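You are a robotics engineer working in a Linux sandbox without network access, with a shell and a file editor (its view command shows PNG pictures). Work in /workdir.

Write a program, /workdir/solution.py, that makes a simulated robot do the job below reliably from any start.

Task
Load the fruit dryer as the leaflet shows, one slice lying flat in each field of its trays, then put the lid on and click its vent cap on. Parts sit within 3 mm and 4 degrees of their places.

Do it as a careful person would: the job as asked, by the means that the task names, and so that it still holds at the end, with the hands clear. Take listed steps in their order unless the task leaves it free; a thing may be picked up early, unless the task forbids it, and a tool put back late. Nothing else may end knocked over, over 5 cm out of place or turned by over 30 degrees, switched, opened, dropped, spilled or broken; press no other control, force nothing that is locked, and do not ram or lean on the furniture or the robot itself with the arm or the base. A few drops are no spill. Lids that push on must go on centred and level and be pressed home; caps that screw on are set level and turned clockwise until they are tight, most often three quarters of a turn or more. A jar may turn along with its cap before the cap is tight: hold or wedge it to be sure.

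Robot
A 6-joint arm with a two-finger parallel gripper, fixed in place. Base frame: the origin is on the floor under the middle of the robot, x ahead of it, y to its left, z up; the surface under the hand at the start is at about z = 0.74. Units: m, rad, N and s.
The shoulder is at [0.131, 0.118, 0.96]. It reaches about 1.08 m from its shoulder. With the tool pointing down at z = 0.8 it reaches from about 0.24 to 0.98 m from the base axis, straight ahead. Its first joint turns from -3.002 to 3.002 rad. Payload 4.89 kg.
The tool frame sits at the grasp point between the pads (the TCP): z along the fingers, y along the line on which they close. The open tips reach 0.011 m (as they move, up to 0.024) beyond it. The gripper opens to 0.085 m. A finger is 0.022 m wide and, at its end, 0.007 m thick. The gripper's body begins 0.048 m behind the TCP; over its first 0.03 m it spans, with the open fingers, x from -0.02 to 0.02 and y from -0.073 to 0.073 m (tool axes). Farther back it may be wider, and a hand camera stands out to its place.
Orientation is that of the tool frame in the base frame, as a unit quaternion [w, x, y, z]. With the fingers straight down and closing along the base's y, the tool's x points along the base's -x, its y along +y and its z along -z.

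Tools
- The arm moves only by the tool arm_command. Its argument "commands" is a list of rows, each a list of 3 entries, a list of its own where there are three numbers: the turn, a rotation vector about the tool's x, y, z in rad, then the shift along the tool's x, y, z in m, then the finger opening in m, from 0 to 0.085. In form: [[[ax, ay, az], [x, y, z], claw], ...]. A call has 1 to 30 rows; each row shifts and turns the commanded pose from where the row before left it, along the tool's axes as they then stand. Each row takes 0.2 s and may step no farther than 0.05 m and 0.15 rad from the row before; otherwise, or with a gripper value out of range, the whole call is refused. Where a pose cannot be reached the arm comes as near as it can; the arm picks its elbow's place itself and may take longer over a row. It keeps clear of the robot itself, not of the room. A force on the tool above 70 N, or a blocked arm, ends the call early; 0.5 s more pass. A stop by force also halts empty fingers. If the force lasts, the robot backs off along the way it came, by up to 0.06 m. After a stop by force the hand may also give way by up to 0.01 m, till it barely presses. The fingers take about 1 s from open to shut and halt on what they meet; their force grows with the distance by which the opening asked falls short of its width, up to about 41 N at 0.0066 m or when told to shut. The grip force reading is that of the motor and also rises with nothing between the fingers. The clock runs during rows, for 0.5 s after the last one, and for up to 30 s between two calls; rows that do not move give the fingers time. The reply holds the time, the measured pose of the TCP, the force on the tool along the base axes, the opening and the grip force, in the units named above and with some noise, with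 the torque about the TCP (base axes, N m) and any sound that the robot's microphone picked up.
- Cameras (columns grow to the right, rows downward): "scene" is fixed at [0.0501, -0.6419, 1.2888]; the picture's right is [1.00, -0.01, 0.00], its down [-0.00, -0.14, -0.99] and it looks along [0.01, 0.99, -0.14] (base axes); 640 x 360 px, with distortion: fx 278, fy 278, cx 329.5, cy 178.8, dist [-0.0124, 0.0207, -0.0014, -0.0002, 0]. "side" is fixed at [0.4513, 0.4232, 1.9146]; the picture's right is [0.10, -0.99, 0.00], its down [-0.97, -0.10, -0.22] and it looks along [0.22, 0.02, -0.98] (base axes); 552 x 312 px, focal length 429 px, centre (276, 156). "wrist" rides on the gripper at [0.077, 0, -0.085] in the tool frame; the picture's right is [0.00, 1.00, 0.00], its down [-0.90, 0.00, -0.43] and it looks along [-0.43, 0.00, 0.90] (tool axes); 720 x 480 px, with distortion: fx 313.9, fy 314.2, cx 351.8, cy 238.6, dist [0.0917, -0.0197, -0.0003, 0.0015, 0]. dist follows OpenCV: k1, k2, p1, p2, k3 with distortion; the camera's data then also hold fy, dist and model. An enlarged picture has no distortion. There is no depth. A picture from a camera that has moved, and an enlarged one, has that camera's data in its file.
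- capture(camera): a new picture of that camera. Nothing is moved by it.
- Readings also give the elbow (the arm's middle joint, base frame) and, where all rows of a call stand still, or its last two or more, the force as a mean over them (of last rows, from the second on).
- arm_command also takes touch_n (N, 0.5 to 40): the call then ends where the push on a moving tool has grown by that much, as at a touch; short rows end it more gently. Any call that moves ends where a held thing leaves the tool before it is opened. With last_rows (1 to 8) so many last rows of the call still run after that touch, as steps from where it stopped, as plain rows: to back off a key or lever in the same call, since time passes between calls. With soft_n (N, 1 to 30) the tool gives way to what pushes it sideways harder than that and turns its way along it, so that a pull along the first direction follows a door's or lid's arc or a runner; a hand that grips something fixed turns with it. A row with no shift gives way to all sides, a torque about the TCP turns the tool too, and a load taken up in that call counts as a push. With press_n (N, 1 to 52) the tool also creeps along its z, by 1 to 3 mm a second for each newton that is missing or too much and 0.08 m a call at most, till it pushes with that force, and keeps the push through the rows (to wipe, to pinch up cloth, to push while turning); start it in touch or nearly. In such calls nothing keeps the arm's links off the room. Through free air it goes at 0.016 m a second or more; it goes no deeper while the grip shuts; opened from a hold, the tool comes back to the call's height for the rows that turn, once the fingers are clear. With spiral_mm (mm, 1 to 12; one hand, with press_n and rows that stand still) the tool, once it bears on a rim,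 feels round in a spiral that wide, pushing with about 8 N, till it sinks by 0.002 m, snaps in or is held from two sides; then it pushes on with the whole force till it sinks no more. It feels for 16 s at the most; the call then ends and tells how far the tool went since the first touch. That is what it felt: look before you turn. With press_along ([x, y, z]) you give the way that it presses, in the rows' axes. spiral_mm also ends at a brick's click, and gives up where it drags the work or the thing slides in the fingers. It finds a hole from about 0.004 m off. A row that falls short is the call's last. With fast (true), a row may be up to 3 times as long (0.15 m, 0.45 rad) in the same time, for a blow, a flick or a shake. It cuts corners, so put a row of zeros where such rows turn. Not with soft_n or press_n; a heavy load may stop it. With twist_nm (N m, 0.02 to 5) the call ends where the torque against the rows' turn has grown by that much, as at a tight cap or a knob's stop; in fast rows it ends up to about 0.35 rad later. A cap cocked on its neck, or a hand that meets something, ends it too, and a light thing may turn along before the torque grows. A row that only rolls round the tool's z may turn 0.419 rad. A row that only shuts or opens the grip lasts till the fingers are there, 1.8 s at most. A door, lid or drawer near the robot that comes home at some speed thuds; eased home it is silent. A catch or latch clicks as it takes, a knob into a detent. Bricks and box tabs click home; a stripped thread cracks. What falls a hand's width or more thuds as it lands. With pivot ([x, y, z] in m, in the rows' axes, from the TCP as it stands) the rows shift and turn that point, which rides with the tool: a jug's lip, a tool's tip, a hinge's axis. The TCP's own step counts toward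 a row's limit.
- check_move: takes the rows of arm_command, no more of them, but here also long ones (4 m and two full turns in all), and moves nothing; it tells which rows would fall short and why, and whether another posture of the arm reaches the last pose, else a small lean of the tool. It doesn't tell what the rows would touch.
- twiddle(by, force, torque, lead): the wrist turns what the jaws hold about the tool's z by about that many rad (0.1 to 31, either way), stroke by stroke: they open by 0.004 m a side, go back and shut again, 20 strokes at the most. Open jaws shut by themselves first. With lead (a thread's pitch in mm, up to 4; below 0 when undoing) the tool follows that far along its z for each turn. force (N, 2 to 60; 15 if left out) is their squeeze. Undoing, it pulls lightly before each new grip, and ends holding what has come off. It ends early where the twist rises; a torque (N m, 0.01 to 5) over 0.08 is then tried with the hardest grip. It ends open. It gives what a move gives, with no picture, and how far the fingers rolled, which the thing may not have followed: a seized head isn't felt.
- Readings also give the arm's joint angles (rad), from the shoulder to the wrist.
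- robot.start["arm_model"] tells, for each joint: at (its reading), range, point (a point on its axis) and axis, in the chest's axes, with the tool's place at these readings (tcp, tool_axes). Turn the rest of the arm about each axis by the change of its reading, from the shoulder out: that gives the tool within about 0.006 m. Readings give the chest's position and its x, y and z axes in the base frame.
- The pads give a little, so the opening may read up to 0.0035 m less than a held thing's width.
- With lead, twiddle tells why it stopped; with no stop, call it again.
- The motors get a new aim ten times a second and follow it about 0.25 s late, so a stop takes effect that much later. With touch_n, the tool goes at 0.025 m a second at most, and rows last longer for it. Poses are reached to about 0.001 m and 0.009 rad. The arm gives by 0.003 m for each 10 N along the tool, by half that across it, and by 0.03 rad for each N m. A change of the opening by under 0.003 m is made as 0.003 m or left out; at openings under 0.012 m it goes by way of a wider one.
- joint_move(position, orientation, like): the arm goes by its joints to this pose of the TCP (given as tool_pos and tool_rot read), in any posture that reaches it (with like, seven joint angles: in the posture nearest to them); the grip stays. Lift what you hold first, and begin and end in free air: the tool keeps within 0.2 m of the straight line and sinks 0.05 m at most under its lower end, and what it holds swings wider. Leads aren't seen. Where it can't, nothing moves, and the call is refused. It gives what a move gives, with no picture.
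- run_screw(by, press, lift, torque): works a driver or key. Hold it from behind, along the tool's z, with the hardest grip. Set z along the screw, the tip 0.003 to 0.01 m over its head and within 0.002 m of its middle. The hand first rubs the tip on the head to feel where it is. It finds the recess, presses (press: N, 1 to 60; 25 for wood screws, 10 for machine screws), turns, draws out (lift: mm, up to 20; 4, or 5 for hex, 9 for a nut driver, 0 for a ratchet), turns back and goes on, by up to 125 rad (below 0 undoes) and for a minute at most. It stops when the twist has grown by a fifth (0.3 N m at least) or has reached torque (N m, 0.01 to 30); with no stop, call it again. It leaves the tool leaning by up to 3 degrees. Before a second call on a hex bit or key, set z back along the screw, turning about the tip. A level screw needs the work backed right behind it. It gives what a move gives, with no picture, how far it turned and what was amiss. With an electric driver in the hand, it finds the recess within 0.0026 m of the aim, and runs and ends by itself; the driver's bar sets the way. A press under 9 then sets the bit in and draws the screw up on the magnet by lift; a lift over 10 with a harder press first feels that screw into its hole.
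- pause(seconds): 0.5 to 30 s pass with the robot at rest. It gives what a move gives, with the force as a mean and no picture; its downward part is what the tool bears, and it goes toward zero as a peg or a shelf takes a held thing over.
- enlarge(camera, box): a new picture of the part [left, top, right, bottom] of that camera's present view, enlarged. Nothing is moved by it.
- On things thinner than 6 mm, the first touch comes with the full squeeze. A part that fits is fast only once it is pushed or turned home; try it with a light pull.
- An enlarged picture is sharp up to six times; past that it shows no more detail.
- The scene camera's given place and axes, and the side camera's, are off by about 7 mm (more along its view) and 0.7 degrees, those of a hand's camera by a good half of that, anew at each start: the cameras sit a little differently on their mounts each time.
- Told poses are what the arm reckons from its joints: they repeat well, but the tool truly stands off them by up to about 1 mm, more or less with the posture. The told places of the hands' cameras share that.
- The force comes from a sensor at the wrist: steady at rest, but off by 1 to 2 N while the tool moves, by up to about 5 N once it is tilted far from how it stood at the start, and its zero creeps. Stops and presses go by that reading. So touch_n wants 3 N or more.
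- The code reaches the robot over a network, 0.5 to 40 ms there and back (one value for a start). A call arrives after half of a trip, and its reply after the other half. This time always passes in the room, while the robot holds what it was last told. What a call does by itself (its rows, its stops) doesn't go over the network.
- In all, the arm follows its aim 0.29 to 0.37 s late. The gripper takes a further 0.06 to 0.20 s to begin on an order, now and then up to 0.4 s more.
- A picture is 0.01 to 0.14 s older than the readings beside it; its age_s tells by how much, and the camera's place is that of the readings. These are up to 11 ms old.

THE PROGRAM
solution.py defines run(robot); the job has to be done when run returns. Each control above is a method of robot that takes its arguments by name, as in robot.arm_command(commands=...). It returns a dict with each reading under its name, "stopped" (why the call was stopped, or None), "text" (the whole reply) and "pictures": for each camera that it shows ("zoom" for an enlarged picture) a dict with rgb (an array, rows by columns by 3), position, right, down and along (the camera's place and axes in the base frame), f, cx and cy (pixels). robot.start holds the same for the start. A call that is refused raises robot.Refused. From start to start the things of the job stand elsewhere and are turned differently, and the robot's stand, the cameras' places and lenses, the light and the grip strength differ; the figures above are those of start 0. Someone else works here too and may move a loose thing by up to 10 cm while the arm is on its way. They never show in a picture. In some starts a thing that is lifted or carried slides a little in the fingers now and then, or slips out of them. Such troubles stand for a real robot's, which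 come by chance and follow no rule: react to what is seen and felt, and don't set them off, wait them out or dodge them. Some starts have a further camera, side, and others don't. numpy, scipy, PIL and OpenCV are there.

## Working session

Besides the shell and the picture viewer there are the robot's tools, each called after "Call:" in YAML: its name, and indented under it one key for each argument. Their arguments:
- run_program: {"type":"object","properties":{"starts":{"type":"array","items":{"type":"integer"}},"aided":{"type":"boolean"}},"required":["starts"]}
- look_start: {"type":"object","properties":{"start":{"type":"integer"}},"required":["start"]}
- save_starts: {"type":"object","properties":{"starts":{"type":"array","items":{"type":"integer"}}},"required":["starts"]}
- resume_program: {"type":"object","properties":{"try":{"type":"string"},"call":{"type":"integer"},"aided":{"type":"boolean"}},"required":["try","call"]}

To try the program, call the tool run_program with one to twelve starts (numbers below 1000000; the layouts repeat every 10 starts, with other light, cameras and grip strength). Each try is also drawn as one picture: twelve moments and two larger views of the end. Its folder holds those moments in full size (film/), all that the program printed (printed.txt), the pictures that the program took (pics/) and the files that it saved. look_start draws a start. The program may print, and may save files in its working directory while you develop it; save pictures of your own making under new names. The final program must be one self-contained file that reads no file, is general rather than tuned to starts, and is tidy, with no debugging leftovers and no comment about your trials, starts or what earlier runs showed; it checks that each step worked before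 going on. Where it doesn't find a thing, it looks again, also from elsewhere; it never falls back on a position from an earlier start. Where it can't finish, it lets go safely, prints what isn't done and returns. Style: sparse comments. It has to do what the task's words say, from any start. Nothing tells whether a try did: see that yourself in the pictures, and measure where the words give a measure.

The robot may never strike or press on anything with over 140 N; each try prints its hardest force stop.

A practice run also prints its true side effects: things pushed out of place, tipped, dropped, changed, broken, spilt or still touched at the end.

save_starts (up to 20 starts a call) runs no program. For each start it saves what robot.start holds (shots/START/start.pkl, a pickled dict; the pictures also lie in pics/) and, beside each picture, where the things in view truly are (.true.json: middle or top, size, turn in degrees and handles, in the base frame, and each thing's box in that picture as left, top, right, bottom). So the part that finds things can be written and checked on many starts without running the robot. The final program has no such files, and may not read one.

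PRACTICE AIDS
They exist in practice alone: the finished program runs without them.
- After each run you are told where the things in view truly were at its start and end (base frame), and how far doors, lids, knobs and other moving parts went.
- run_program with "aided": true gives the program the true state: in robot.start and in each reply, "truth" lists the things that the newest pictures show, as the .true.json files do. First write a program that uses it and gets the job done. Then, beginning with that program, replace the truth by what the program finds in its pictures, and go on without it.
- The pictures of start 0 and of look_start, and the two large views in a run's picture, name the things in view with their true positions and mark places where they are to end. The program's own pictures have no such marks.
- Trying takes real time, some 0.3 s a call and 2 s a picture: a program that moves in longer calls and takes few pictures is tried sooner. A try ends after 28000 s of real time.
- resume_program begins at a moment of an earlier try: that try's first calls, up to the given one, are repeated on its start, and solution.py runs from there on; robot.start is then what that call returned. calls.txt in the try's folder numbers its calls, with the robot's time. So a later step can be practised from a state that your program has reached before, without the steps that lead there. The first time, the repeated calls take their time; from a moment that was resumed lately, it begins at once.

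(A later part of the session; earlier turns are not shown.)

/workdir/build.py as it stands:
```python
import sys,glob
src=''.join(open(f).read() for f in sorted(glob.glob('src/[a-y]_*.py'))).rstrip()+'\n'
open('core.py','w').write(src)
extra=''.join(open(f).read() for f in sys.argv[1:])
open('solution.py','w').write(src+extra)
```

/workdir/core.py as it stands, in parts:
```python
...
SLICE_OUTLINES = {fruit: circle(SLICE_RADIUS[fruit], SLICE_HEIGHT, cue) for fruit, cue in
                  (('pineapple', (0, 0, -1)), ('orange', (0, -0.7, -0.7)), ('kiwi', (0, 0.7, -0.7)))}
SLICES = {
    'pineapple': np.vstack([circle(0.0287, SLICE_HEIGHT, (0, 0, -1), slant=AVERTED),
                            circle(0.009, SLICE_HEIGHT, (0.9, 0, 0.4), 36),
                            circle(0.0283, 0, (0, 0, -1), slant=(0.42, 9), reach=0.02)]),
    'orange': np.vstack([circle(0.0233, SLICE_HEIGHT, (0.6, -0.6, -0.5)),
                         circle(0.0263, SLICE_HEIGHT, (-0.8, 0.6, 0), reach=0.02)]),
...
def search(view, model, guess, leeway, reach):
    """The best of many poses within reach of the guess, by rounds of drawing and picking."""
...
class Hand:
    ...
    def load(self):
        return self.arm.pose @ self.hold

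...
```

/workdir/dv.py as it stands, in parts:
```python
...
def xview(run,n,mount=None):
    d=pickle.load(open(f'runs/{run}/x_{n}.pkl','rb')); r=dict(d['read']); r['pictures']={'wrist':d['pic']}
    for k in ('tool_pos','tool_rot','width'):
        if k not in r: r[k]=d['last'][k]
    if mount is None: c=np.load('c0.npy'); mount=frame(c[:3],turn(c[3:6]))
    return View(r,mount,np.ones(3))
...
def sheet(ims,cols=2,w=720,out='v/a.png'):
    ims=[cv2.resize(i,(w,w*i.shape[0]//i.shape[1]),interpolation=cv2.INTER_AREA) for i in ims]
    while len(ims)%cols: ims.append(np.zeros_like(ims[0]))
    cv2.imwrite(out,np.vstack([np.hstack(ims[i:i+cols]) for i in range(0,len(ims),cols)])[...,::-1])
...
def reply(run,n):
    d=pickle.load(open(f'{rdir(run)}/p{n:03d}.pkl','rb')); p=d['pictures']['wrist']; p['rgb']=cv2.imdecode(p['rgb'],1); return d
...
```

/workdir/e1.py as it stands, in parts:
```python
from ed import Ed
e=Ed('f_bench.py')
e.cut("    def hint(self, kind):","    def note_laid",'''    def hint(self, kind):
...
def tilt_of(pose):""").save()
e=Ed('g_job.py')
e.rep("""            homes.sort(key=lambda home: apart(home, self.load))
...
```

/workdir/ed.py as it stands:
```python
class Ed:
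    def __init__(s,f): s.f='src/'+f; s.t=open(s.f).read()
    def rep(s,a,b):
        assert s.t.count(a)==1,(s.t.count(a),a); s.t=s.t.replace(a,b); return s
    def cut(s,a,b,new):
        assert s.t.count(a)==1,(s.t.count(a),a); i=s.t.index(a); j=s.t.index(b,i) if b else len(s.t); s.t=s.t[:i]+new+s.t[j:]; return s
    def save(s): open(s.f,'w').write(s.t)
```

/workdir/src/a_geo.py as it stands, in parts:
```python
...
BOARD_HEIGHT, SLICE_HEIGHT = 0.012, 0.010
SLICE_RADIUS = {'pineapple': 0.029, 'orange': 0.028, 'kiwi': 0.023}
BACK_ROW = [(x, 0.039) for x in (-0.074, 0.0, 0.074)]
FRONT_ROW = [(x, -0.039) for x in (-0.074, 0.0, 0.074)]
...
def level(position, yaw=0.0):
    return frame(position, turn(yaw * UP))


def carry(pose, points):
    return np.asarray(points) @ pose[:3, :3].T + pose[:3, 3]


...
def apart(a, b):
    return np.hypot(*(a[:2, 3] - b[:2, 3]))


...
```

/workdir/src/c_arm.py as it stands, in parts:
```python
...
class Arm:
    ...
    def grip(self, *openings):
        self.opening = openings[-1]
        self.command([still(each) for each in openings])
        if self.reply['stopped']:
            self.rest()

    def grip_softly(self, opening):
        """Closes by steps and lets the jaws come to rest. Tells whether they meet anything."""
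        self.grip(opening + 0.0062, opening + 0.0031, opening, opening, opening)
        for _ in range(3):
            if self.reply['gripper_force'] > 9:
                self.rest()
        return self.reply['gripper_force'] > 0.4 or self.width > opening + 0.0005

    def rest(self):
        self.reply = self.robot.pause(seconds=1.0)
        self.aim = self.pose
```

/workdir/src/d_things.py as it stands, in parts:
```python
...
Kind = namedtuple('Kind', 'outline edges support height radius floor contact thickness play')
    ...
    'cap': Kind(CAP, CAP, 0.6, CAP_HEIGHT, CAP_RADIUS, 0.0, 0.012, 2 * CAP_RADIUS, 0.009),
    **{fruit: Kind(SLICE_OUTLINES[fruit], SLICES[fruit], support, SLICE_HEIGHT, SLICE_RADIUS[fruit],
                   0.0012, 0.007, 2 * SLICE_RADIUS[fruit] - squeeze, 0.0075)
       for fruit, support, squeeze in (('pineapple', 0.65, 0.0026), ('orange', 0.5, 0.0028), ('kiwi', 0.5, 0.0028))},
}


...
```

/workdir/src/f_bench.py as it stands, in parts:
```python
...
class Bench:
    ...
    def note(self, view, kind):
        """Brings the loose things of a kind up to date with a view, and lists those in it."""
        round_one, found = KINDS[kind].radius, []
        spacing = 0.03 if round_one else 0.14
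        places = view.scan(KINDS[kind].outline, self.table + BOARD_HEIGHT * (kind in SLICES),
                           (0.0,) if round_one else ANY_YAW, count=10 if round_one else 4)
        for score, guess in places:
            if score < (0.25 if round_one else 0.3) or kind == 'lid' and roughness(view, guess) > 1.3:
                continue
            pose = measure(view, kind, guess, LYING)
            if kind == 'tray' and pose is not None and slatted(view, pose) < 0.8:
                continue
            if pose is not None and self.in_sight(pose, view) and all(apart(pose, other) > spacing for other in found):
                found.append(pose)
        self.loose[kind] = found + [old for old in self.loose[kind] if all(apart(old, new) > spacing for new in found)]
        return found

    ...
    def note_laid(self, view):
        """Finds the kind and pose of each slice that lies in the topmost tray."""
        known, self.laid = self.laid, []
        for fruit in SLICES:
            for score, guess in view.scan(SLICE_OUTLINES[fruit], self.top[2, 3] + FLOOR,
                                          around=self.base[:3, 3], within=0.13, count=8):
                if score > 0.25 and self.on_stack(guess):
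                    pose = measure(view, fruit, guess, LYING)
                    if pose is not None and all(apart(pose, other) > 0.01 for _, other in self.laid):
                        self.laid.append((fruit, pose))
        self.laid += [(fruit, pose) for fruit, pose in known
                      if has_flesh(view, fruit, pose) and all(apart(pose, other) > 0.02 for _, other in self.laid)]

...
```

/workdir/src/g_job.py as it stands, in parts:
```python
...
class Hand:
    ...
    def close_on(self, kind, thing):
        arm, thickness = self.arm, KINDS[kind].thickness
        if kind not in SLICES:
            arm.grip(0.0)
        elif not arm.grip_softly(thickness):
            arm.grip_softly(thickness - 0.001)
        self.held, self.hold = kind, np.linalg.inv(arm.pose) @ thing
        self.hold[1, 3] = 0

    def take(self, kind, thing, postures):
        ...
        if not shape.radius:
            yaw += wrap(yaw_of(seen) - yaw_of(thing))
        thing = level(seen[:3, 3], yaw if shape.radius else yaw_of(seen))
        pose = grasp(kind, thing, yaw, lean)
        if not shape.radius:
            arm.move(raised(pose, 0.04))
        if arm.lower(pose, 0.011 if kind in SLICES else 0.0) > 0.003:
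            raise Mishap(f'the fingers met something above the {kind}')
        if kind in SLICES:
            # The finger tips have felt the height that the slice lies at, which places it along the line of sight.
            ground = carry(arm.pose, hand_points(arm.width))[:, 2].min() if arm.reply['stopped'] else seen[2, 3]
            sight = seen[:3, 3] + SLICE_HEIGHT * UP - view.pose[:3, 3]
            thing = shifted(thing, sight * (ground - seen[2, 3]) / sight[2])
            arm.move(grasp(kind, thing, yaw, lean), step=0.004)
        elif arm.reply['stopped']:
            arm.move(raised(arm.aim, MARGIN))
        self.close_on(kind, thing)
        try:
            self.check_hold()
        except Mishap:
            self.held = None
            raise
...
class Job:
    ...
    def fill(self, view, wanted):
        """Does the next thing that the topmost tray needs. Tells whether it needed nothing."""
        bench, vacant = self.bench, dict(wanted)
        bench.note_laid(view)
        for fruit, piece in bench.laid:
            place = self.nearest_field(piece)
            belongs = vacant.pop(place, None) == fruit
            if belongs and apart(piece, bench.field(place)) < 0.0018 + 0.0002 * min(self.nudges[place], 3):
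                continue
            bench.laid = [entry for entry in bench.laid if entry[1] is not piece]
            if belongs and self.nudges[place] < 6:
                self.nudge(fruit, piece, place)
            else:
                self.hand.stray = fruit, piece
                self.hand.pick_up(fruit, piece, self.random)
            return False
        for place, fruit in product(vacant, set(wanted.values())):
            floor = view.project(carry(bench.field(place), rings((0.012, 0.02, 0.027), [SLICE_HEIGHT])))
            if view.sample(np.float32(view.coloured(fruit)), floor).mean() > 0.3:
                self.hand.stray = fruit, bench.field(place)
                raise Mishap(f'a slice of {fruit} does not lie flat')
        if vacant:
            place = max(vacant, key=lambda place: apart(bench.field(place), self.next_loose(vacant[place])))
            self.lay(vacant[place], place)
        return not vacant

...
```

View /workdir/v/a.png

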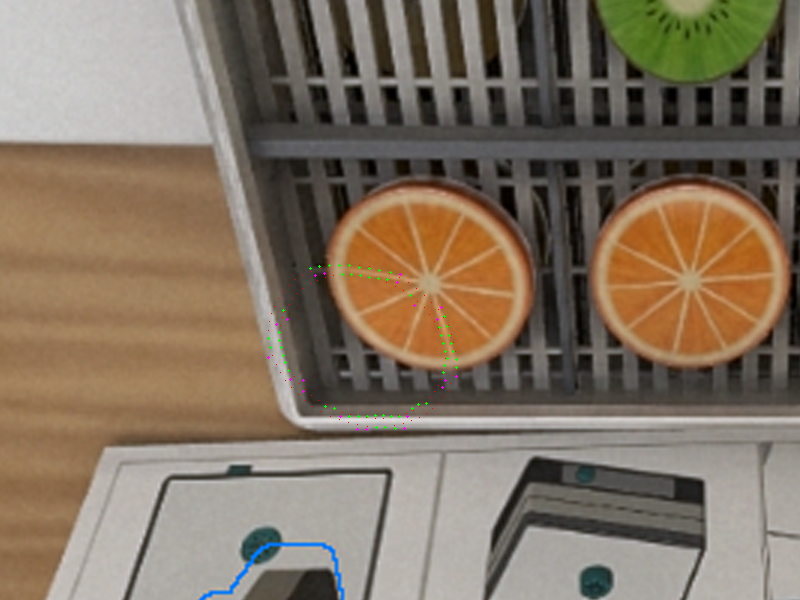

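```bash
cd /workdir && python - <<'E'
from ed import Ed
Ed('f_bench.py').rep("all(apart(pose, other) > 0.01 for _, other in self.laid):","all(apart(pose, other) > 0.04 for _, other in self.laid):").rep("spacing = 0.03 if round_one else 0.14","spacing = 0.04 if round_one else 0.14").save()
E
for s in 130 26 24; do echo "== $s"; grep -m1 -B14 -A32 "! check_hold" runs/028_start$s/log.txt | grep -vE "PIC|holding|< lower|let_go|sup 0.[0-2]" | cut -c1-165 | head -30; done
```

```text
== 130
  > lay  pineapple (0.0000 0.0390)
    > next_loose  pineapple
    < next_loose = [0.6254 0.2600 0.7522 y0.0 t0.0]
    > take  pineapple [0.6254 0.2600 0.7522 y0.0 t0.0] ((0.6886 0.0000) (0.4386 0.0000) (0.9386 0.0000))
      #70 t139.7 n11 [0.6252, 0.2595, 0.8248] F [0.1, -0.1, 0.3] w 0.0703 0.1
      fit V28 156 [0.6254 0.2600 0.7522 y0.0 t0.0] -> [0.6258 0.2599 0.7521 y-0.0 t0.8] sup 1.00 sp 0.25
        #72 t145.4 n26 [0.626, 0.2597, 0.7682] F [0.6, 0.5, 0.7] w 0.0703 1.0 stopped in row 26: the force on the tool changed by as much as was asked; the commanded
      #73 t146.5 n2 [0.6251, 0.2592, 0.7746] F [0.1, 0.0, -0.4] w 0.0703 0.0
      > close_on  pineapple [0.6256 0.2597 0.7528 y39.5 t0.0]
        #74 t148.4 n5 [0.6253, 0.2592, 0.7747] F [0.2, -0.2, -0.3] w 0.056 0.2
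      > check_hold 
      ! check_hold Mishap('the pineapple does not lie in the fingers as it should')
    ! take Mishap('the pineapple does not lie in the fingers as it should')
  ! lay Mishap('the pineapple does not lie in the fingers as it should')
! fill Mishap('the pineapple does not lie in the fingers as it should')
  #76 t149.6 n1 [0.6253, 0.2592, 0.7747] F [0.2, -0.2, -0.5] w 0.0609 0.1
  #77 t151.5 n6 [0.6252, 0.2593, 0.8863] F [-0.1, 0.4, -0.7] w 0.0609 0.0
  #78 t152.7 n1 [0.6252, 0.2593, 0.8863] F [0.1, 0.4, -0.5] w 0.0847 0.0
> recover  pineapple [0.6254 0.2600 0.7522 y0.0 t0.0]
  > find_stray  pineapple [0.6254 0.2600 0.7522 y0.0 t0.0]
    #79 t155.2 n9 [0.6365, 0.2002, 1.0153] F [-0.3, 0.3, -0.2] w 0.0847 0.1
    #81 t158.2 n11 [0.5718, 0.2331, 1.0152] F [0.9, -0.2, -1.0] w 0.0847 0.1
    #83 t161.2 n11 [0.5858, 0.3044, 1.0151] F [1.2, 0.2, -1.3] w 0.0847 0.0
    #85 t164.1 n11 [0.678, 0.2859, 1.0154] F [-0.2, 0.4, 0.2] w 0.0847 0.2
    HUNT pineapple [30, 31, 32, 33] [0.6039 0.2390 0.7510 y-78.5 t0.6] 1.7736144885668603 marks [[0.86, 0.86, 0.83, 0.93], [0.91, 0.92, 0.89, 0.83]] truth  cpu 6
  < find_stray = [0.6039 0.2390 0.7510 y-78.5 t0.6]
  > lies_free  pineapple [0.6039 0.2390 0.7510 y-78.5 t0.6]
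  < lies_free = True
> view_stack 
  #87 t172.2 n6 [0.7991, 0.4479, 0.9807] F [-0.1, 0.0, -0.1] w 0.0847 0.0
== 26
    > take  pineapple [0.5608 0.0950 0.7523 y0.0 t0.0] ((0.8079 0.1200) (0.5579 0.1200) (1.0579 0.1200))
      #44 t86.8 n14 [0.5613, 0.0922, 0.8258] F [0.3, 0.5, 0.8] w 0.0706 0.0
      fit V20 156 [0.5608 0.0950 0.7523 y0.0 t0.0] -> [0.5614 0.0953 0.7517 y-0.0 t0.6] sup 1.00 sp 0.30
        #46 t92.3 n26 [0.5615, 0.0936, 0.7691] F [-0.4, 0.5, 0.9] w 0.0706 0.5 stopped in row 25: the force on the tool changed by as much as was asked; the commande
      #47 t93.5 n2 [0.5596, 0.0935, 0.7757] F [1.0, 0.3, 0.1] w 0.0706 0.1
      > close_on  pineapple [0.5610 0.0949 0.7526 y46.3 t0.0]
        #48 t95.5 n5 [0.5596, 0.0935, 0.7758] F [1.0, 0.2, 0.2] w 0.0558 0.0
        #49 t97.6 n5 [0.5596, 0.0935, 0.7758] F [0.8, 0.2, 0.0] w 0.0542 0.1
      > check_hold 
        fit V21 156 [0.5610 0.0950 0.7526 y46.3 t0.0] -> [0.5540 0.0958 0.7526 y46.3 t2.8] sup 0.40 sp 0.21
        fit V21 156 [0.5610 0.0950 0.7526 y46.3 t0.0] -> [0.5546 0.0927 0.7525 y46.2 t5.0] sup 0.40 sp 0.21
      ! check_hold Mishap('the pineapple does not lie in the fingers as it should')
    ! take Mishap('the pineapple does not lie in the fingers as it should')
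  ! lay Mishap('the pineapple does not lie in the fingers as it should')
! fill Mishap('the pineapple does not lie in the fingers as it should')
  #51 t98.8 n1 [0.5596, 0.0935, 0.7758] F [0.9, 0.3, 0.2] w 0.0597 0.0
  #52 t100.7 n6 [0.5593, 0.0935, 0.886] F [0.9, 0.4, -1.3] w 0.0597 0.1
  #53 t102.0 n1 [0.5594, 0.0935, 0.8861] F [1.2, 0.5, -1.2] w 0.085 0.1
> recover  pineapple [0.5608 0.0950 0.7523 y0.0 t0.0]
  > find_stray  pineapple [0.5608 0.0950 0.7523 y0.0 t0.0]
    #54 t104.1 n7 [0.5575, 0.035, 1.0154] F [0.2, 0.2, -1.7] w 0.085 0.1
    #56 t107.0 n11 [0.5021, 0.0812, 1.0149] F [2.5, 0.0, -0.3] w 0.085 0.1
    #58 t110.0 n11 [0.5316, 0.1478, 1.0149] F [1.0, -0.3, 0.1] w 0.085 0.0
    #60 t112.9 n11 [0.6169, 0.1082, 1.0154] F [-1.5, 1.2, 0.3] w 0.085 0.1
    HUNT pineapple [22, 23, 24, 25] [0.5871 0.1118 0.7516 y158.1 t1.9] 1.8061512976788794 marks [[0.8, 0.79, 0.84, 0.93], [0.86, 0.79, 0.9, 0.97]] truth  cpu 5
  < find_stray = [0.5871 0.1118 0.7516 y158.1 t1.9]
  > lies_free  pineapple [0.5871 0.1118 0.7516 y158.1 t1.9]
  < lies_free = True
> view_stack 
  #62 t120.7 n10 [0.8003, 0.4581, 0.9828] F [0.4, 0.1, 0.0] w 0.085 0.1
== 24
      #61 t121.5 n2 [0.5452, 0.1622, 0.7741] F [-0.3, -1.1, 0.1] w 0.0704 0.1
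      > close_on  pineapple [0.5457 0.1622 0.7524 y49.2 t0.0]
        #62 t123.4 n5 [0.5452, 0.1622, 0.7741] F [-0.4, -1.3, 0.0] w 0.056 0.1
      > check_hold 
        fit V25 156 [0.5454 0.1624 0.7524 y49.2 t0.0] -> [0.5450 0.1631 0.7521 y49.2 t1.7] sup 1.00 sp 0.16
        fit V25 156 [0.5454 0.1624 0.7524 y49.2 t0.0] -> [0.5449 0.1628 0.7524 y49.2 t1.4] sup 1.00 sp 0.16
      < check_hold = V25
    < take = [0.5457 0.1622 0.7524 y49.2 t0.0]
    > carry_to  [0.7275 0.5032 0.8064 y49.2 t0.0]
      #64 t129.1 n25 [0.7274, 0.5035, 0.8672] F [-0.4, -1.5, 1.3] w 0.056 0.1
      > check_hold 
      ! check_hold Mishap('the pineapple does not lie in the fingers as it should')
    ! carry_to Mishap('the pineapple does not lie in the fingers as it should')
  ! lay Mishap('the pineapple does not lie in the fingers as it should')
! fill Mishap('the pineapple does not lie in the fingers as it should')
  #67 t130.2 n1 [0.7275, 0.5033, 0.8672] F [-0.3, -1.3, 1.2] w 0.0608 0.1
  #68 t131.3 n2 [0.7273, 0.5032, 0.8855] F [0.2, -0.9, -0.2] w 0.0608 0.0
  #69 t132.5 n1 [0.7273, 0.5032, 0.8855] F [0.2, -1.0, -0.3] w 0.0848 0.1
> recover  pineapple [0.7276 0.5037 0.8455 y49.2 t0.2]
  > find_stray  pineapple [0.7276 0.5037 0.8455 y49.2 t0.2]
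    #70 t135.1 n10 [0.7508, 0.4484, 1.014] F [-0.9, -1.6, -0.5] w 0.0848 0.0
    #72 t138.0 n11 [0.6809, 0.4661, 1.014] F [0.1, -0.6, -0.7] w 0.0848 0.0
    #74 t140.8 n11 [0.6786, 0.5384, 1.014] F [0.0, -0.6, 0.8] w 0.0848 0.0
    #76 t143.7 n11 [0.7361, 0.5109, 1.021] F [-0.1, -0.9, 1.2] w 0.0848 0.0
    HUNT pineapple [28, 29, 30, 31] [0.8056 0.5099 0.8065 y42.3 t1.9] -0.37766822130855815 marks [[0.79, 0.67, 0.67, 0.82], [0.0, 0.0, 0.0, 0.0]] truth  cpu 5
    #78 t150.7 n5 [0.696, 0.3799, 1.0661] F [-0.1, -1.4, -0.2] w 0.0848 0.1
    #80 t152.8 n7 [0.5748, 0.1467, 1.0657] F [-0.8, -1.3, 0.5] w 0.0848 0.0
    #82 t155.4 n9 [0.4049, 0.4611, 1.0651] F [0.0, -1.1, 0.7] w 0.0848 0.1
    #84 t157.5 n7 [0.5498, 0.6876, 1.0633] F [-0.3, -0.8, 0.4] w 0.0848 0.1
    #86 t162.2 n16 [0.8832, 0.1342, 1.0656] F [0.3, -1.3, 0.1] w 0.0848 0.1
```

```bash
cd /workdir && cat > t46.py <<'E'
import sys,re,glob,collections
T={'pine':0.0554,'oran':0.0532,'kiwi':0.0432}
rows=collections.defaultdict(list)
for f in sorted(glob.glob(f'runs/{sys.argv[1]}_*/log.txt')):
    L=open(f).read().split('\n')
    for i,l in enumerate(L):
        m=re.search(r'> close_on  (pine|oran|kiwi)',l)
        if m:
            g=[];j=i+1
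            while re.search(r'#\d+ t',L[j]): g.append(tuple(map(float,re.search(r' w (\S+) (\S+)',L[j]).groups()))); j+=1
            while not re.search(r'#\d+ t',L[j]): j+=1
            later=tuple(map(float,re.search(r' w (\S+) (\S+)',L[j]).groups()))
            rows[m[1]].append((round((g[0][0]-T[m[1]])*1e4),g[0][1],g[1][1] if len(g)>1 else '-',later[1],'L' if 'left the' in L[j] else ''))
for k,v in rows.items():
    print(k); print(' '.join(f'{a}/{b}/{c}/{d}{e}' for a,b,c,d,e in sorted(v,key=lambda r:(r[1],r[0]))))
E
python t46.py 028
```

```text
pine
4/0.0/0.1/0.0 6/0.1/-/0.1 94/0.1/2.6/2.5 5/0.2/4.0/3.5 6/0.2/-/0.1 8/1.0/-/0.7 5/1.3/-/0.7 10/1.3/-/1.9 18/1.3/3.3/3.6 14/1.4/-/1.0 7/1.6/-/1.5 5/1.9/-/2.3 6/2.0/-/1.7 10/2.1/-/2.4 15/2.1/-/2.4 6/2.2/-/1.9 9/2.2/-/2.2 11/2.2/-/2.9 9/2.3/-/2.1 10/2.3/-/2.4 5/2.6/-/2.4 14/2.6/-/2.9 17/2.7/-/3.5 5/2.9/-/2.9 10/2.9/-/2.8 16/2.9/-/2.6 18/2.9/4.3/4.6 22/3.0/-/3.0 10/3.1/-/3.1 15/3.1/-/2.9 16/3.1/-/2.8 10/3.2/-/2.2 14/3.4/-/3.4 17/3.4/-/3.3 19/3.4/-/3.6 15/3.5/-/3.9 16/3.6/-/3.2 17/3.6/-/4.0 10/3.7/-/3.2 12/3.7/-/3.1 15/3.7/-/3.0 10/3.8/-/4.1 15/3.8/-/3.7 19/3.9/-/3.6 15/4.0/-/3.6 19/4.0/-/4.1 14/4.1/-/3.7 18/4.2/-/3.9 10/4.3/-/4.2 13/4.3/-/4.6 14/4.5/-/5.2 14/4.6/-/5.0 19/4.6/-/5.1 17/4.7/-/4.8 18/4.7/4.0/4.2 17/4.8/4.1/4.9 19/4.8/-/4.7 19/4.9/-/4.5 16/5.1/-/4.5 19/5.1/-/5.2 17/5.2/-/5.7 13/5.4/-/3.3 13/5.4/-/4.8 13/5.5/-/5.6 19/5.6/-/5.8 14/5.8/-/5.5 19/5.9/-/5.1 13/6.2/-/5.9 13/6.2/-/6.1 17/6.2/-/5.4 13/6.3/-/7.0 18/6.5/-/6.4 15/6.9/-/7.1 14/7.6/-/7.1 15/7.7/-/6.7 13/7.8/-/7.4
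kiwi
4/0.0/1.1/1.1 -7/0.4/0.2/0.9 0/0.6/-/1.0 -3/0.7/-/0.9 -3/0.7/-/0.5 3/0.7/-/0.7 5/0.7/-/0.9 5/0.7/-/0.4 5/0.7/-/0.9 0/0.8/-/0.9 5/0.8/-/1.0 3/0.9/-/0.7 5/0.9/-/0.6 7/0.9/-/0.1 -10/1.0/-/1.1L -4/1.0/-/0.6 5/1.0/-/0.9 5/1.0/-/0.7 0/1.1/-/0.7 0/1.1/-/0.6 0/1.1/-/1.2 5/1.1/1.0/0.9 -3/1.2/-/1.2 0/1.2/-/1.1 0/1.2/-/0.5 4/1.2/-/1.1 0/1.3/-/0.7 0/1.3/-/1.1 1/1.3/-/0.9 1/1.3/-/0.9 -5/1.4/-/1.3 -3/1.4/-/1.1 -3/1.4/-/1.7 5/1.5/-/1.1 -4/1.7/-/1.1 -5/1.8/-/1.4 -3/1.8/-/1.1 21/3.0/0.5/0.9
oran
22/0.0/1.1/1.2 8/1.9/-/2.2 15/1.9/-/1.8 10/2.0/-/2.8 15/2.0/-/1.6 15/2.0/-/2.3 8/2.1/-/2.1 8/2.2/-/2.5 9/2.2/-/2.7 12/2.6/-/2.5 10/2.7/-/2.0 10/2.7/-/1.8 12/2.9/-/3.1 13/2.9/-/3.1 8/3.0/-/3.3 11/3.2/-/2.8 11/3.2/-/3.1 12/3.2/-/3.1 13/3.2/-/3.2 11/3.3/-/2.9 12/3.3/-/3.1 11/3.4/-/2.6 12/3.4/-/3.7 12/3.4/-/3.2 12/3.5/-/3.4 8/3.6/-/3.8 13/3.6/-/3.4 8/3.7/-/3.6 7/3.8/-/3.7 10/3.8/-/3.7 13/3.8/-/3.3 8/3.9/-/3.4 9/3.9/-/2.7 3/4.1/-/3.2 8/4.6/-/3.4 7/4.7/-/4.0
```

```bash
cd /workdir && python - <<'E'
from ed import Ed
Ed('d_things.py').rep("""    **{fruit: Kind(SLICE_OUTLINES[fruit], SLICES[fruit], support, SLICE_HEIGHT, SLICE_RADIUS[fruit],
                   0.0012, 0.007, 2 * SLICE_RADIUS[fruit] - squeeze, 0.0075)
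       for fruit, support, squeeze in (('pineapple', 0.65, 0.0026), ('orange', 0.5, 0.0028), ('kiwi', 0.5, 0.0028))},
}
""","""    **{fruit: Kind(SLICE_OUTLINES[fruit], SLICES[fruit], 0.65 if fruit == 'pineapple' else 0.5, SLICE_HEIGHT,
                   radius, 0.0012, 0.007, 2 * radius - 0.0028, 0.0075)
       for fruit, radius in SLICE_RADIUS.items()},
}
# The openings to try on a slice, counted from its thickness, and the force that is enough to hold it.
SOFT_GRIPS = {'pineapple': ((0.0007, 0, -0.0007), 1.0), 'orange': ((0, -0.0007), 1.0), 'kiwi': ((0, -0.001), 0.4)}
""").save()
Ed('g_job.py').rep("""        if kind not in SLICES:
            arm.grip(0.0)
        elif not arm.grip_softly(thickness):
            arm.grip_softly(thickness - 0.001)
""","""        if kind in SLICES:
            openings, enough = SOFT_GRIPS[kind]
            arm.grip_softly(thickness + np.array(openings), enough)
        else:
            arm.grip(0.0)
""").save()
Ed('c_arm.py').cut("    def grip_softly(","    def rest(",'''    def grip_softly(self, openings, enough):
        """Closes to one opening after the other until the jaws, at rest, press with enough force."""
        for opening in openings:
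            self.grip(opening + 0.0062, opening + 0.0031, opening, opening, opening)
            for _ in range(3):
                force = self.reply['gripper_force']
                if force > 9 or force < enough and self.width > opening + 0.001:
                    self.rest()
            if self.reply['gripper_force'] >= enough:
                return

''').save()
E
sed -n '/def grip(self/,$p' src/c_arm.py; for s in 22 25; do echo "== $s"; grep -B6 -A26 "! check_hold" runs/028_start$s/log.txt | grep -E "#.*(left|stopped|snap)|check_hold M|HUNT|> (pick_up|nudge|take|carry_to|slide_home|recover)|lies_free =|fit V" | grep -vE "sup 0.[0-2]" | cut -c1-175 | head -24; done; grep -A12 "^> recover  pine" runs/028_start24/log.txt | head -0; grep -E "HUNT|> (pick_up|nudge)" runs/028_start24/log.txt | cut -c1-200
```

```text
    def grip(self, *openings):
        self.opening = openings[-1]
        self.command([still(each) for each in openings])
        if self.reply['stopped']:
            self.rest()

    def grip_softly(self, openings, enough):
        """Closes to one opening after the other until the jaws, at rest, press with enough force."""
        for opening in openings:
            self.grip(opening + 0.0062, opening + 0.0031, opening, opening, opening)
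            for _ in range(3):
                force = self.reply['gripper_force']
                if force > 9 or force < enough and self.width > opening + 0.001:
                    self.rest()
            if self.reply['gripper_force'] >= enough:
                return

    def rest(self):
        self.reply = self.robot.pause(seconds=1.0)
        self.aim = self.pose


== 22
  > carry_to  [0.7688 0.4559 0.7983 y91.2 t0.0]
    #35 t69.0 n22 [0.7409, 0.4899, 0.8537] F [0.3, 0.6, 0.6] w 0.0 29.2 stopped in row 20: the held thing left the tool; the commanded pose is now the measured one
      fit V17 1134 [0.7404 0.4901 0.8189 y90.5 t0.1] -> [0.7436 0.4862 0.8206 y91.3 t7.4] sup 0.36 sp 0.07
      fit V17 1134 [0.7440 0.4678 0.8187 y91.3 t7.4] -> [0.7440 0.4679 0.8189 y91.3 t7.5] sup 0.36 sp 0.08
    ! check_hold Mishap('the tray does not lie in the fingers as it should')
> recover  tray [0.7404 0.4901 0.8189 y90.5 t0.1]
    HUNT tray [18, 19, 20, 21] [0.6947 0.5301 0.7991 y97.2 t4.4] 0.7315811873322325 marks [[0.59, 0.71, 0.74, 0.8], [0.0, 0.0, 0.0, 0.0]] truth  cpu 9
  > pick_up  tray [0.6947 0.5301 0.7991 y97.2 t4.4] 
    #71 t148.7 n22 [0.5821, 0.6853, 0.8153] F [0.4, 0.2, 0.0] w 0.0 26.4 stopped in row 5: the held thing left the tool; the commanded pose is now the measured one
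      fit V29 1134 [0.5818 0.6854 0.7793 y85.1 t0.3] -> [0.5869 0.6867 0.7732 y88.1 t4.9] sup 0.92 sp 0.09
    ! check_hold Mishap('the tray does not lie in the fingers as it should')
> recover  tray [0.5818 0.6854 0.7793 y85.1 t0.3]
    HUNT tray [30, 31, 32, 33] [0.5626 0.7071 0.7395 y84.5 t0.4] 0.7975771823030056 marks [[0.75, 0.77, 0.74, 0.84], [0.0, 0.0, 0.0, 0.0]] truth  cpu 11
  < lies_free = True
    > carry_to  [0.7287 0.4554 0.8353 y46.2 t0.0]
      #247 t505.0 n26 [0.6517, 0.213, 0.8195] F [0.0, 1.0, 0.4] w 0.0422 1.1 stopped in row 7: the held thing left the tool; the commanded pose is now the measured one
        fit V84 84 [0.6513 0.2126 0.7953 y34.9 t0.2] -> [0.6513 0.2124 0.7951 y34.9 t2.0] sup 0.55 sp 0.19
        fit V84 84 [0.6513 0.2126 0.7953 y34.9 t0.2] -> [0.6511 0.2127 0.7951 y34.9 t1.4] sup 0.63 sp 0.19
      ! check_hold Mishap('the kiwi does not lie in the fingers as it should')
> recover  kiwi [0.7173 0.1635 0.7523 y34.9 t0.2]
== 25
    > carry_to  [0.7373 0.3474 0.8345 y46.5 t0.0]
      ! check_hold Mishap('the kiwi does not lie in the fingers as it should')
> recover  kiwi [0.7370 0.3470 0.8738 y46.6 t0.3]
    HUNT kiwi [80, 81, 82, 83] [0.6383 0.2594 0.7514 y-71.0 t1.2] 1.4572141055472234 marks [[0.86, 0.42, 0.72, 0.77], [0.93, 0.42, 0.5, 0.91]] truth  cpu 6
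    HUNT pineapple [28, 29, 30, 31] [0.8056 0.5099 0.8065 y42.3 t1.9] -0.37766822130855815 marks [[0.79, 0.67, 0.67, 0.82], [0.0, 0.0, 0.0, 0.0]] truth  cpu 5
    HUNT pineapple [32, 33, 34, 35, 36] [0.5648 0.2033 0.7579 y84.4 t14.3] 0.6721317197198468 marks [[0.0, 0.9, 0.55, 0.0, 0.0], [0.0, 0.97, 0.61, 0.0, 0.0]] truth  cpu 6
    HUNT pineapple [37, 38, 39, 40] [0.5651 0.2033 0.7575 y0.2 t14.8] 1.6242856991099557 marks [[0.9, 0.8, 0.65, 0.89], [0.32, 0.86, 0.75, 0.97]] truth  cpu 5
  > pick_up  pineapple [0.5651 0.2033 0.7575 y0.2 t14.8] 
    HUNT pineapple [42, 43, 44, 45] [0.5450 0.0779 0.7506 y-41.8 t0.9] 1.8120231639655637 marks [[0.84, 0.84, 0.83, 0.93], [0.9, 0.89, 0.9, 1.0]] truth  cpu 5
```

```bash
cd /workdir && grep -B26 -A3 "! check_hold" runs/028_start25/log.txt | cut -c1-175 | head -34; python t46.py 027 | sed -n 3,4p;  python t46.py 026 | sed -n 3,4p
```

```text
    fit V75 84 [0.8214 0.4954 0.8345 y0.0 t0.0] -> [0.8147 0.4927 0.8345 y-0.0 t0.0] sup 0.17 sp 0.31
    fit V75 84 [0.8234 0.4214 0.8345 y0.0 t0.0] -> [0.8287 0.4222 0.8345 y-0.0 t0.0] sup 0.06 sp 0.27
  > next_loose  kiwi
  < next_loose = [0.6145 0.2378 0.7521 y-92.4 t0.0]
  > lay  kiwi (0.0740 -0.0390)
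    > next_loose  kiwi
    < next_loose = [0.6145 0.2378 0.7521 y-92.4 t0.0]
    > take  kiwi [0.6145 0.2378 0.7521 y-92.4 t0.0] ((0.8792 0.0000) (0.6292 0.0000) (1.1292 0.0000))
      #225 t450.6 n11 [0.6147, 0.2373, 0.8259] F [-0.1, 0.0, 0.1] w 0.0583 0.2
      #226 PIC 76
      fit V76 84 [0.6145 0.2378 0.7521 y-92.4 t0.0] -> [0.6150 0.2384 0.7501 y-92.4 t0.2] sup 1.00 sp 0.26
        #227 t455.8 n26 [0.6151, 0.2388, 0.7707] F [-0.5, 0.3, 0.8] w 0.0583 0.1 stopped in row 23: the force on the tool changed by as much as was asked; the commanded pose n
      < lower  [0.6150 0.2384 0.7741 y-129.6 t180.0] 0.0110 = -0.0034
      #228 t456.9 n2 [0.6136, 0.2377, 0.7755] F [-0.1, 0.0, -0.2] w 0.0583 0.1
      > close_on  kiwi [0.6144 0.2377 0.7517 y50.4 t0.0]
        #229 t458.8 n5 [0.6138, 0.2377, 0.7758] F [0.0, 0.4, 0.4] w 0.0439 0.9
      > check_hold 
        #230 PIC 77
        fit V77 84 [0.6140 0.2381 0.7517 y50.4 t0.0] -> [0.6152 0.2370 0.7515 y50.4 t1.5] sup 0.97 sp 0.19
        fit V77 84 [0.6140 0.2381 0.7517 y50.4 t0.0] -> [0.6150 0.2372 0.7516 y50.4 t1.1] sup 1.00 sp 0.17
      < check_hold = V77
    < take = [0.6144 0.2377 0.7517 y50.4 t0.0]
    > carry_to  [0.7373 0.3474 0.8345 y46.5 t0.0]
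      #231 t462.6 n15 [0.7368, 0.3465, 0.8979] F [-0.7, -0.5, 0.0] w 0.0427 0.1
      > check_hold 
        #232 PIC 78
      ! check_hold Mishap('the kiwi does not lie in the fingers as it should')
    ! carry_to Mishap('the kiwi does not lie in the fingers as it should')
  ! lay Mishap('the kiwi does not lie in the fingers as it should')
! fill Mishap('the kiwi does not lie in the fingers as it should')
kiwi
3/0.5/-/1.1 5/0.6/-/0.9 5/0.7/-/1.1 5/0.7/-/1.4 5/0.7/-/1.2 4/0.9/-/0.0L 4/0.9/-/1.1 5/0.9/-/1.5 5/0.9/-/0.9 0/1.0/-/0.5 4/1.0/-/0.0 4/1.0/-/0.9 5/1.1/-/0.1 5/1.1/-/0.6 0/1.2/-/0.0 0/1.2/-/1.1 4/1.2/-/1.0 -8/1.3/-/0.0 0/1.5/-/0.7 0/1.6/-/0.9 0/1.7/-/0.5 13/4.8/0.7/0.8
kiwi
5/0.2/4.1/0.1 5/0.3/2.1/2.0 4/0.5/-/1.1 5/0.6/-/0.1L 4/0.7/-/1.2 5/0.7/-/0.8 0/0.8/-/0.8 0/0.8/-/0.6 5/0.8/-/0.9 3/0.9/-/0.0 4/0.9/-/1.3 -3/1.1/-/0.9 0/1.1/-/1.5 3/1.1/-/1.0 3/1.1/-/0.0 4/1.1/-/0.0 4/1.1/-/0.7 3/1.2/-/0.7 7/1.2/-/0.5 -7/1.3/-/1.2 0/1.3/-/0.8 5/1.3/-/1.0 0/1.4/-/0.0 -3/1.5/-/0.7
```

```bash
cd /workdir && cat > t47.py <<'E'
import sys
from dv import *
np.set_printoptions(precision=1)
A={}
for d in sorted(glob.glob('runs/027_start*')+glob.glob('runs/026_start*')):
    T=pickle.load(open(sorted(glob.glob(d+'/p[0-9]*.pkl'))[-1],'rb')).get('truth') or []
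    trays=[x for x in T if x['name']=='drying tray']; E={}
    for x in T:
        if any(f in x['name'] for f in SLICES) and trays and x['centre'][2]>0.8:
            t=min(trays,key=lambda t:abs(t['centre'][2]-0.002-x['centre'][2])); P=level(t['centre'],np.radians(t['yaw']))
            p=min(BACK_ROW+FRONT_ROW,key=lambda p:np.hypot(*(carry(P,(*p,0))-x['centre'])[:2]))
            e=1e3*(x['centre']-carry(P,(*p,0)))[:2]
            E.setdefault(x['name'][:4],[]).append(e); A.setdefault((x['name'][:4],p),[]).append(e)
    print(d[5:],{k:np.mean(v,0).round(1).tolist() for k,v in E.items()})
for k in sorted(A): print(k,np.mean(A[k],0),np.std(A[k],0))
E
python t47.py; grep -E "^> fill|fit V.* sup (1.00|0.9)" runs/028_start25/log.txt | tail -32 | grep -A7 -E "^> fill" | tail -9 | cut -c1-140;  grep -E "> (set_down|lower_onto|stack_up|press_cap|put_cap)|1134.*sup 0.[7-9]|snap" runs/028_start25/log.txt | tail -14 | cut -c1-170
```

```text
026_start1 {'pine': [0.2, -0.5], 'oran': [-0.3, 0.6], 'kiwi': [-0.0, 0.0]}
026_start13 {'pine': [0.2, -0.2], 'oran': [0.2, 0.4], 'kiwi': [0.7, -0.3]}
026_start15 {'pine': [-0.3, 0.0]}
026_start2 {'pine': [0.3, -0.3], 'oran': [0.3, -0.0], 'kiwi': [-0.0, -0.3]}
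026_start5 {'pine': [-0.3, 0.3], 'oran': [0.0, 1.0], 'kiwi': [-0.0, 0.7]}
026_start8 {'pine': [-0.3, 0.2], 'oran': [-0.3, 1.0], 'kiwi': [0.3, 0.7]}
027_start13 {'pine': [0.8, 0.3], 'oran': [1.0, 0.3], 'kiwi': [0.3, -1.3]}
027_start15 {'pine': [0.2, 0.5], 'oran': [-0.6, 0.6], 'kiwi': [-0.7, 0.0]}
027_start3 {'pine': [0.2, 0.8], 'oran': [0.3, 0.3], 'kiwi': [0.7, 0.3]}
027_start4 {'pine': [-0.7, -0.0], 'oran': [-0.9, -0.1], 'kiwi': [-1.4, -0.6]}
027_start6 {'pine': [0.8, -0.2], 'oran': [0.7, 1.0], 'kiwi': [0.3, -0.3]}
027_start7 {'pine': [0.5, 0.2], 'oran': [-0.9, 1.0], 'kiwi': [-0.4, 1.0]}
('kiwi', (-0.074, -0.039)) [-0.1 -0.2] [0.9 0.8]
('kiwi', (0.0, -0.039)) [-0.3  0.1] [0.8 0.7]
('kiwi', (0.074, -0.039)) [0.3 0.1] [0.8 0.8]
('oran', (-0.074, 0.039)) [-0.6  0.8] [0.9 0.8]
('oran', (0.0, 0.039)) [0.  0.4] [0.7 0.5]
('oran', (0.074, 0.039)) [0.5 0.5] [0.8 0.7]
('pine', (-0.074, -0.039)) [-0.2 -0.1] [0.7 0.7]
('pine', (-0.074, 0.039)) [-0.2  0.3] [0.7 0.6]
('pine', (0.0, -0.039)) [ 0.5 -0.1] [0.9 0.5]
('pine', (0.0, 0.039)) [0.1 0.4] [0.6 0.4]
('pine', (0.074, -0.039)) [ 0.6 -0.1] [0.7 0.7]
('pine', (0.074, 0.039)) [-0.1  0.3] [0.9 0.6]
--
> fill  V92 
    fit V92 120 [0.8117 0.4955 0.8345 y0.0 t0.0] -> [0.8130 0.4965 0.8347 y-0.0 t0.0] sup 1.00 sp 0.16
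    fit V92 120 [0.8137 0.3495 0.8345 y0.0 t0.0] -> [0.8161 0.3488 0.8346 y0.0 t0.0] sup 1.00 sp 0.17
    fit V92 120 [0.8117 0.4235 0.8345 y0.0 t0.0] -> [0.8144 0.4232 0.8347 y-0.0 t0.0] sup 1.00 sp 0.14
    fit V92 84 [0.7377 0.4195 0.8345 y0.0 t0.0] -> [0.7369 0.4203 0.8344 y0.0 t0.0] sup 1.00 sp 0.07
    fit V92 84 [0.7357 0.4955 0.8345 y0.0 t0.0] -> [0.7347 0.4949 0.8343 y-0.0 t0.0] sup 1.00 sp 0.10
    fit V92 84 [0.7377 0.3475 0.8345 y0.0 t0.0] -> [0.7381 0.3469 0.8344 y0.0 t0.0] sup 1.00 sp 0.12
    fit V93 1136 [0.5750 0.4339 0.7394 y93.6 t0.0] -> [0.5754 0.4347 0.7392 y93.7 t0.1] sup 1.00 sp 0.10
    > set_down  [0.7355 0.4214 0.8345 y46.3 t0.0]
      > lower_onto  [0.7355 0.4214 0.8345 y46.3 t0.0] 0.0010
      fit V68 1134 [0.7744 0.4225 0.8255 y-88.6 t0.0] -> [0.7745 0.4227 0.8252 y-88.6 t0.1] sup 0.87 sp 0.08
    > set_down  [0.8153 0.3496 0.8345 y46.4 t0.0]
      > lower_onto  [0.8153 0.3496 0.8345 y46.4 t0.0] 0.0010
    > set_down  [0.7377 0.3475 0.8345 y46.4 t0.0]
      > lower_onto  [0.7377 0.3475 0.8345 y46.4 t0.0] 0.0010
> stack_up  lid
  > set_down  [0.7747 0.4225 0.8535 y91.4 t0.0]
    > lower_onto  [0.7747 0.4225 0.8535 y91.4 t0.0] 0.0040
  > put_cap 
    > lower_onto  [0.7746 0.4229 0.8715 y-136.4 t0.0] 0.0030
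  > press_cap 
    #299 t608.6 n19 [0.7769, 0.4209, 0.917] F [-0.2, 0.3, 0.9] w 0.0125 0.2 heard: snap stopped in row 11: the force on the tool changed by as much as was asked; the comm
```

```bash
cd /workdir && cat > t48.py <<'E'
import sys,re,glob
from dv import *
first=[]
for f in sorted(sum((glob.glob(f'runs/{r}_*/log.txt') for r in sys.argv[1:]),[])):
    L=open(f).read().split('\n'); top=None; pend=None; out=[]
    for i,l in enumerate(L):
        m=re.search(r'fit V\d+ 1134 .*-> \[(\S+) (\S+) (\S+) y(\S+) .* sup (\S+)',l)
        if m and float(m[5])>0.5 and 'follow_stack' in L[i-1]: top=level([float(m[k]) for k in (1,2,3)],np.radians(float(m[4])))
        err=lambda p: min(np.hypot(*(carry(top,(*q,0))[:2]-p)) for q in BACK_ROW+FRONT_ROW)*1e3
        m=re.search(r'> (nudge  (\w+)|set_down ) \[(\S+) (\S+) (\S+) y\S+ t(\S+)\]',l)
        if m and top is not None and (m[2] or 'lay' in ''.join(x for x in L[max(i-45,0):i] if x.startswith('  > '))[-60:] or 1): pend=(m[2],np.array([float(m[3]),float(m[4])]),float(m[6])); e0=err(pend[1])
        m=re.search(r'fit V\d+ (156|120|84) .*-> \[(\S+) (\S+) .* sup (\S+)',l)
        if m and pend and float(m[4])>0.8 and l.startswith('    fit'):
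            p=np.array([float(m[2]),float(m[3])])
            if np.hypot(*(p-pend[1]))<0.02:
                if pend[0]: out.append(f'{pend[0][:2]} {e0:.1f}>{err(p):.1f}')
                elif e0<1: first.append(err(p))
                pend=None
    if out: print(f[5:-8],out)
print(len(first),np.percentile(first,[25,50,75,90,95,99]).round(1))
E
python t48.py 026 027 028
```

```text
026_start15 ['pi 6.4>0.8']
027_start13 ['pi 2.3>0.4', 'ki 15.8>13.4', 'ki 13.4>0.8']
027_start15 ['pi 2.8>0.6', 'pi 2.6>0.5', 'pi 3.5>0.6', 'or 13.2>11.0', 'or 11.0>0.8']
027_start3 ['ki 1.8>0.3']
027_start4 ['pi 2.0>0.4', 'ki 2.0>0.6', 'or 11.4>5.0', 'or 5.0>0.3']
027_start6 ['pi 2.0>0.3']
027_start7 ['pi 2.6>0.6']
028_start20 ['pi 1.9>0.5']
028_start23 ['pi 1.8>0.2']
028_start29 ['ki 2.0>0.5', 'or 2.1>0.3', 'or 2.1>0.3', 'or 1.9>0.1']
261 [0.6 0.9 1.2 1.5 1.7 2. ]
```

```bash
cd /workdir && python - <<'E'
from ed import Ed
Ed('g_job.py').rep("< 0.0018 + 0.0002 * min(self.nudges[place], 3)","< 0.0016 + 0.0002 * min(self.nudges[place], 3)").save()
from dv import *
ims=[]
for s in range(20,30):
    im=reply(f'28/{s}',4)['pictures']['wrist']['rgb'][::-1,::-1].copy()
    im=np.ascontiguousarray(im[0:260,130:590]); cv2.putText(im,str(s),(5,20),0,0.7,(255,0,0),2); ims.append(im)
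sheet(ims,cols=3,w=600)
E
```

```text
(no output)
```

View /workdir/v/a.png

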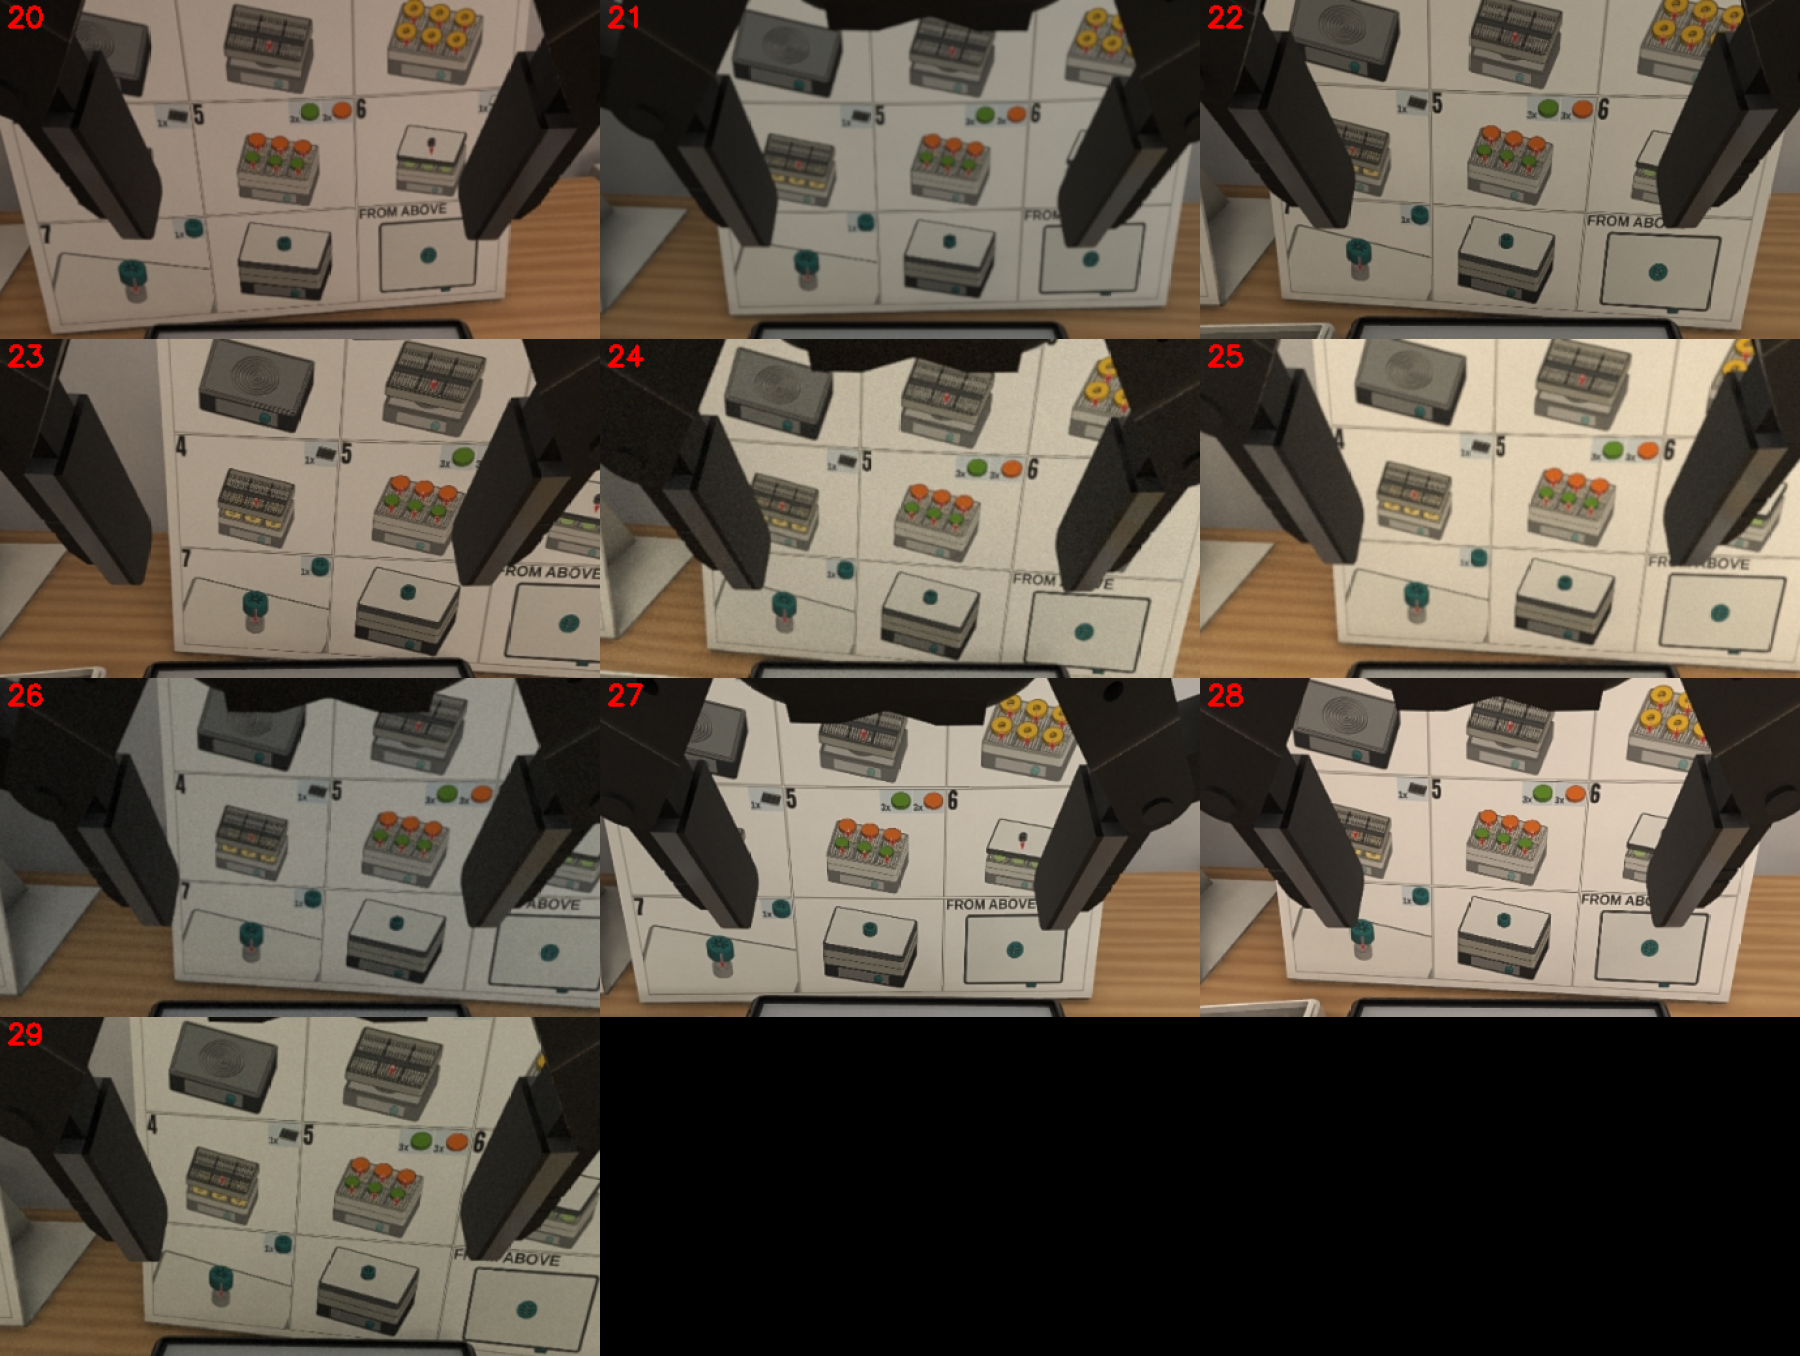

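```bash
cd /workdir && python build.py dbg.py && python -c "import solution" && rm -f log.txt
```

```text
(no output)
```

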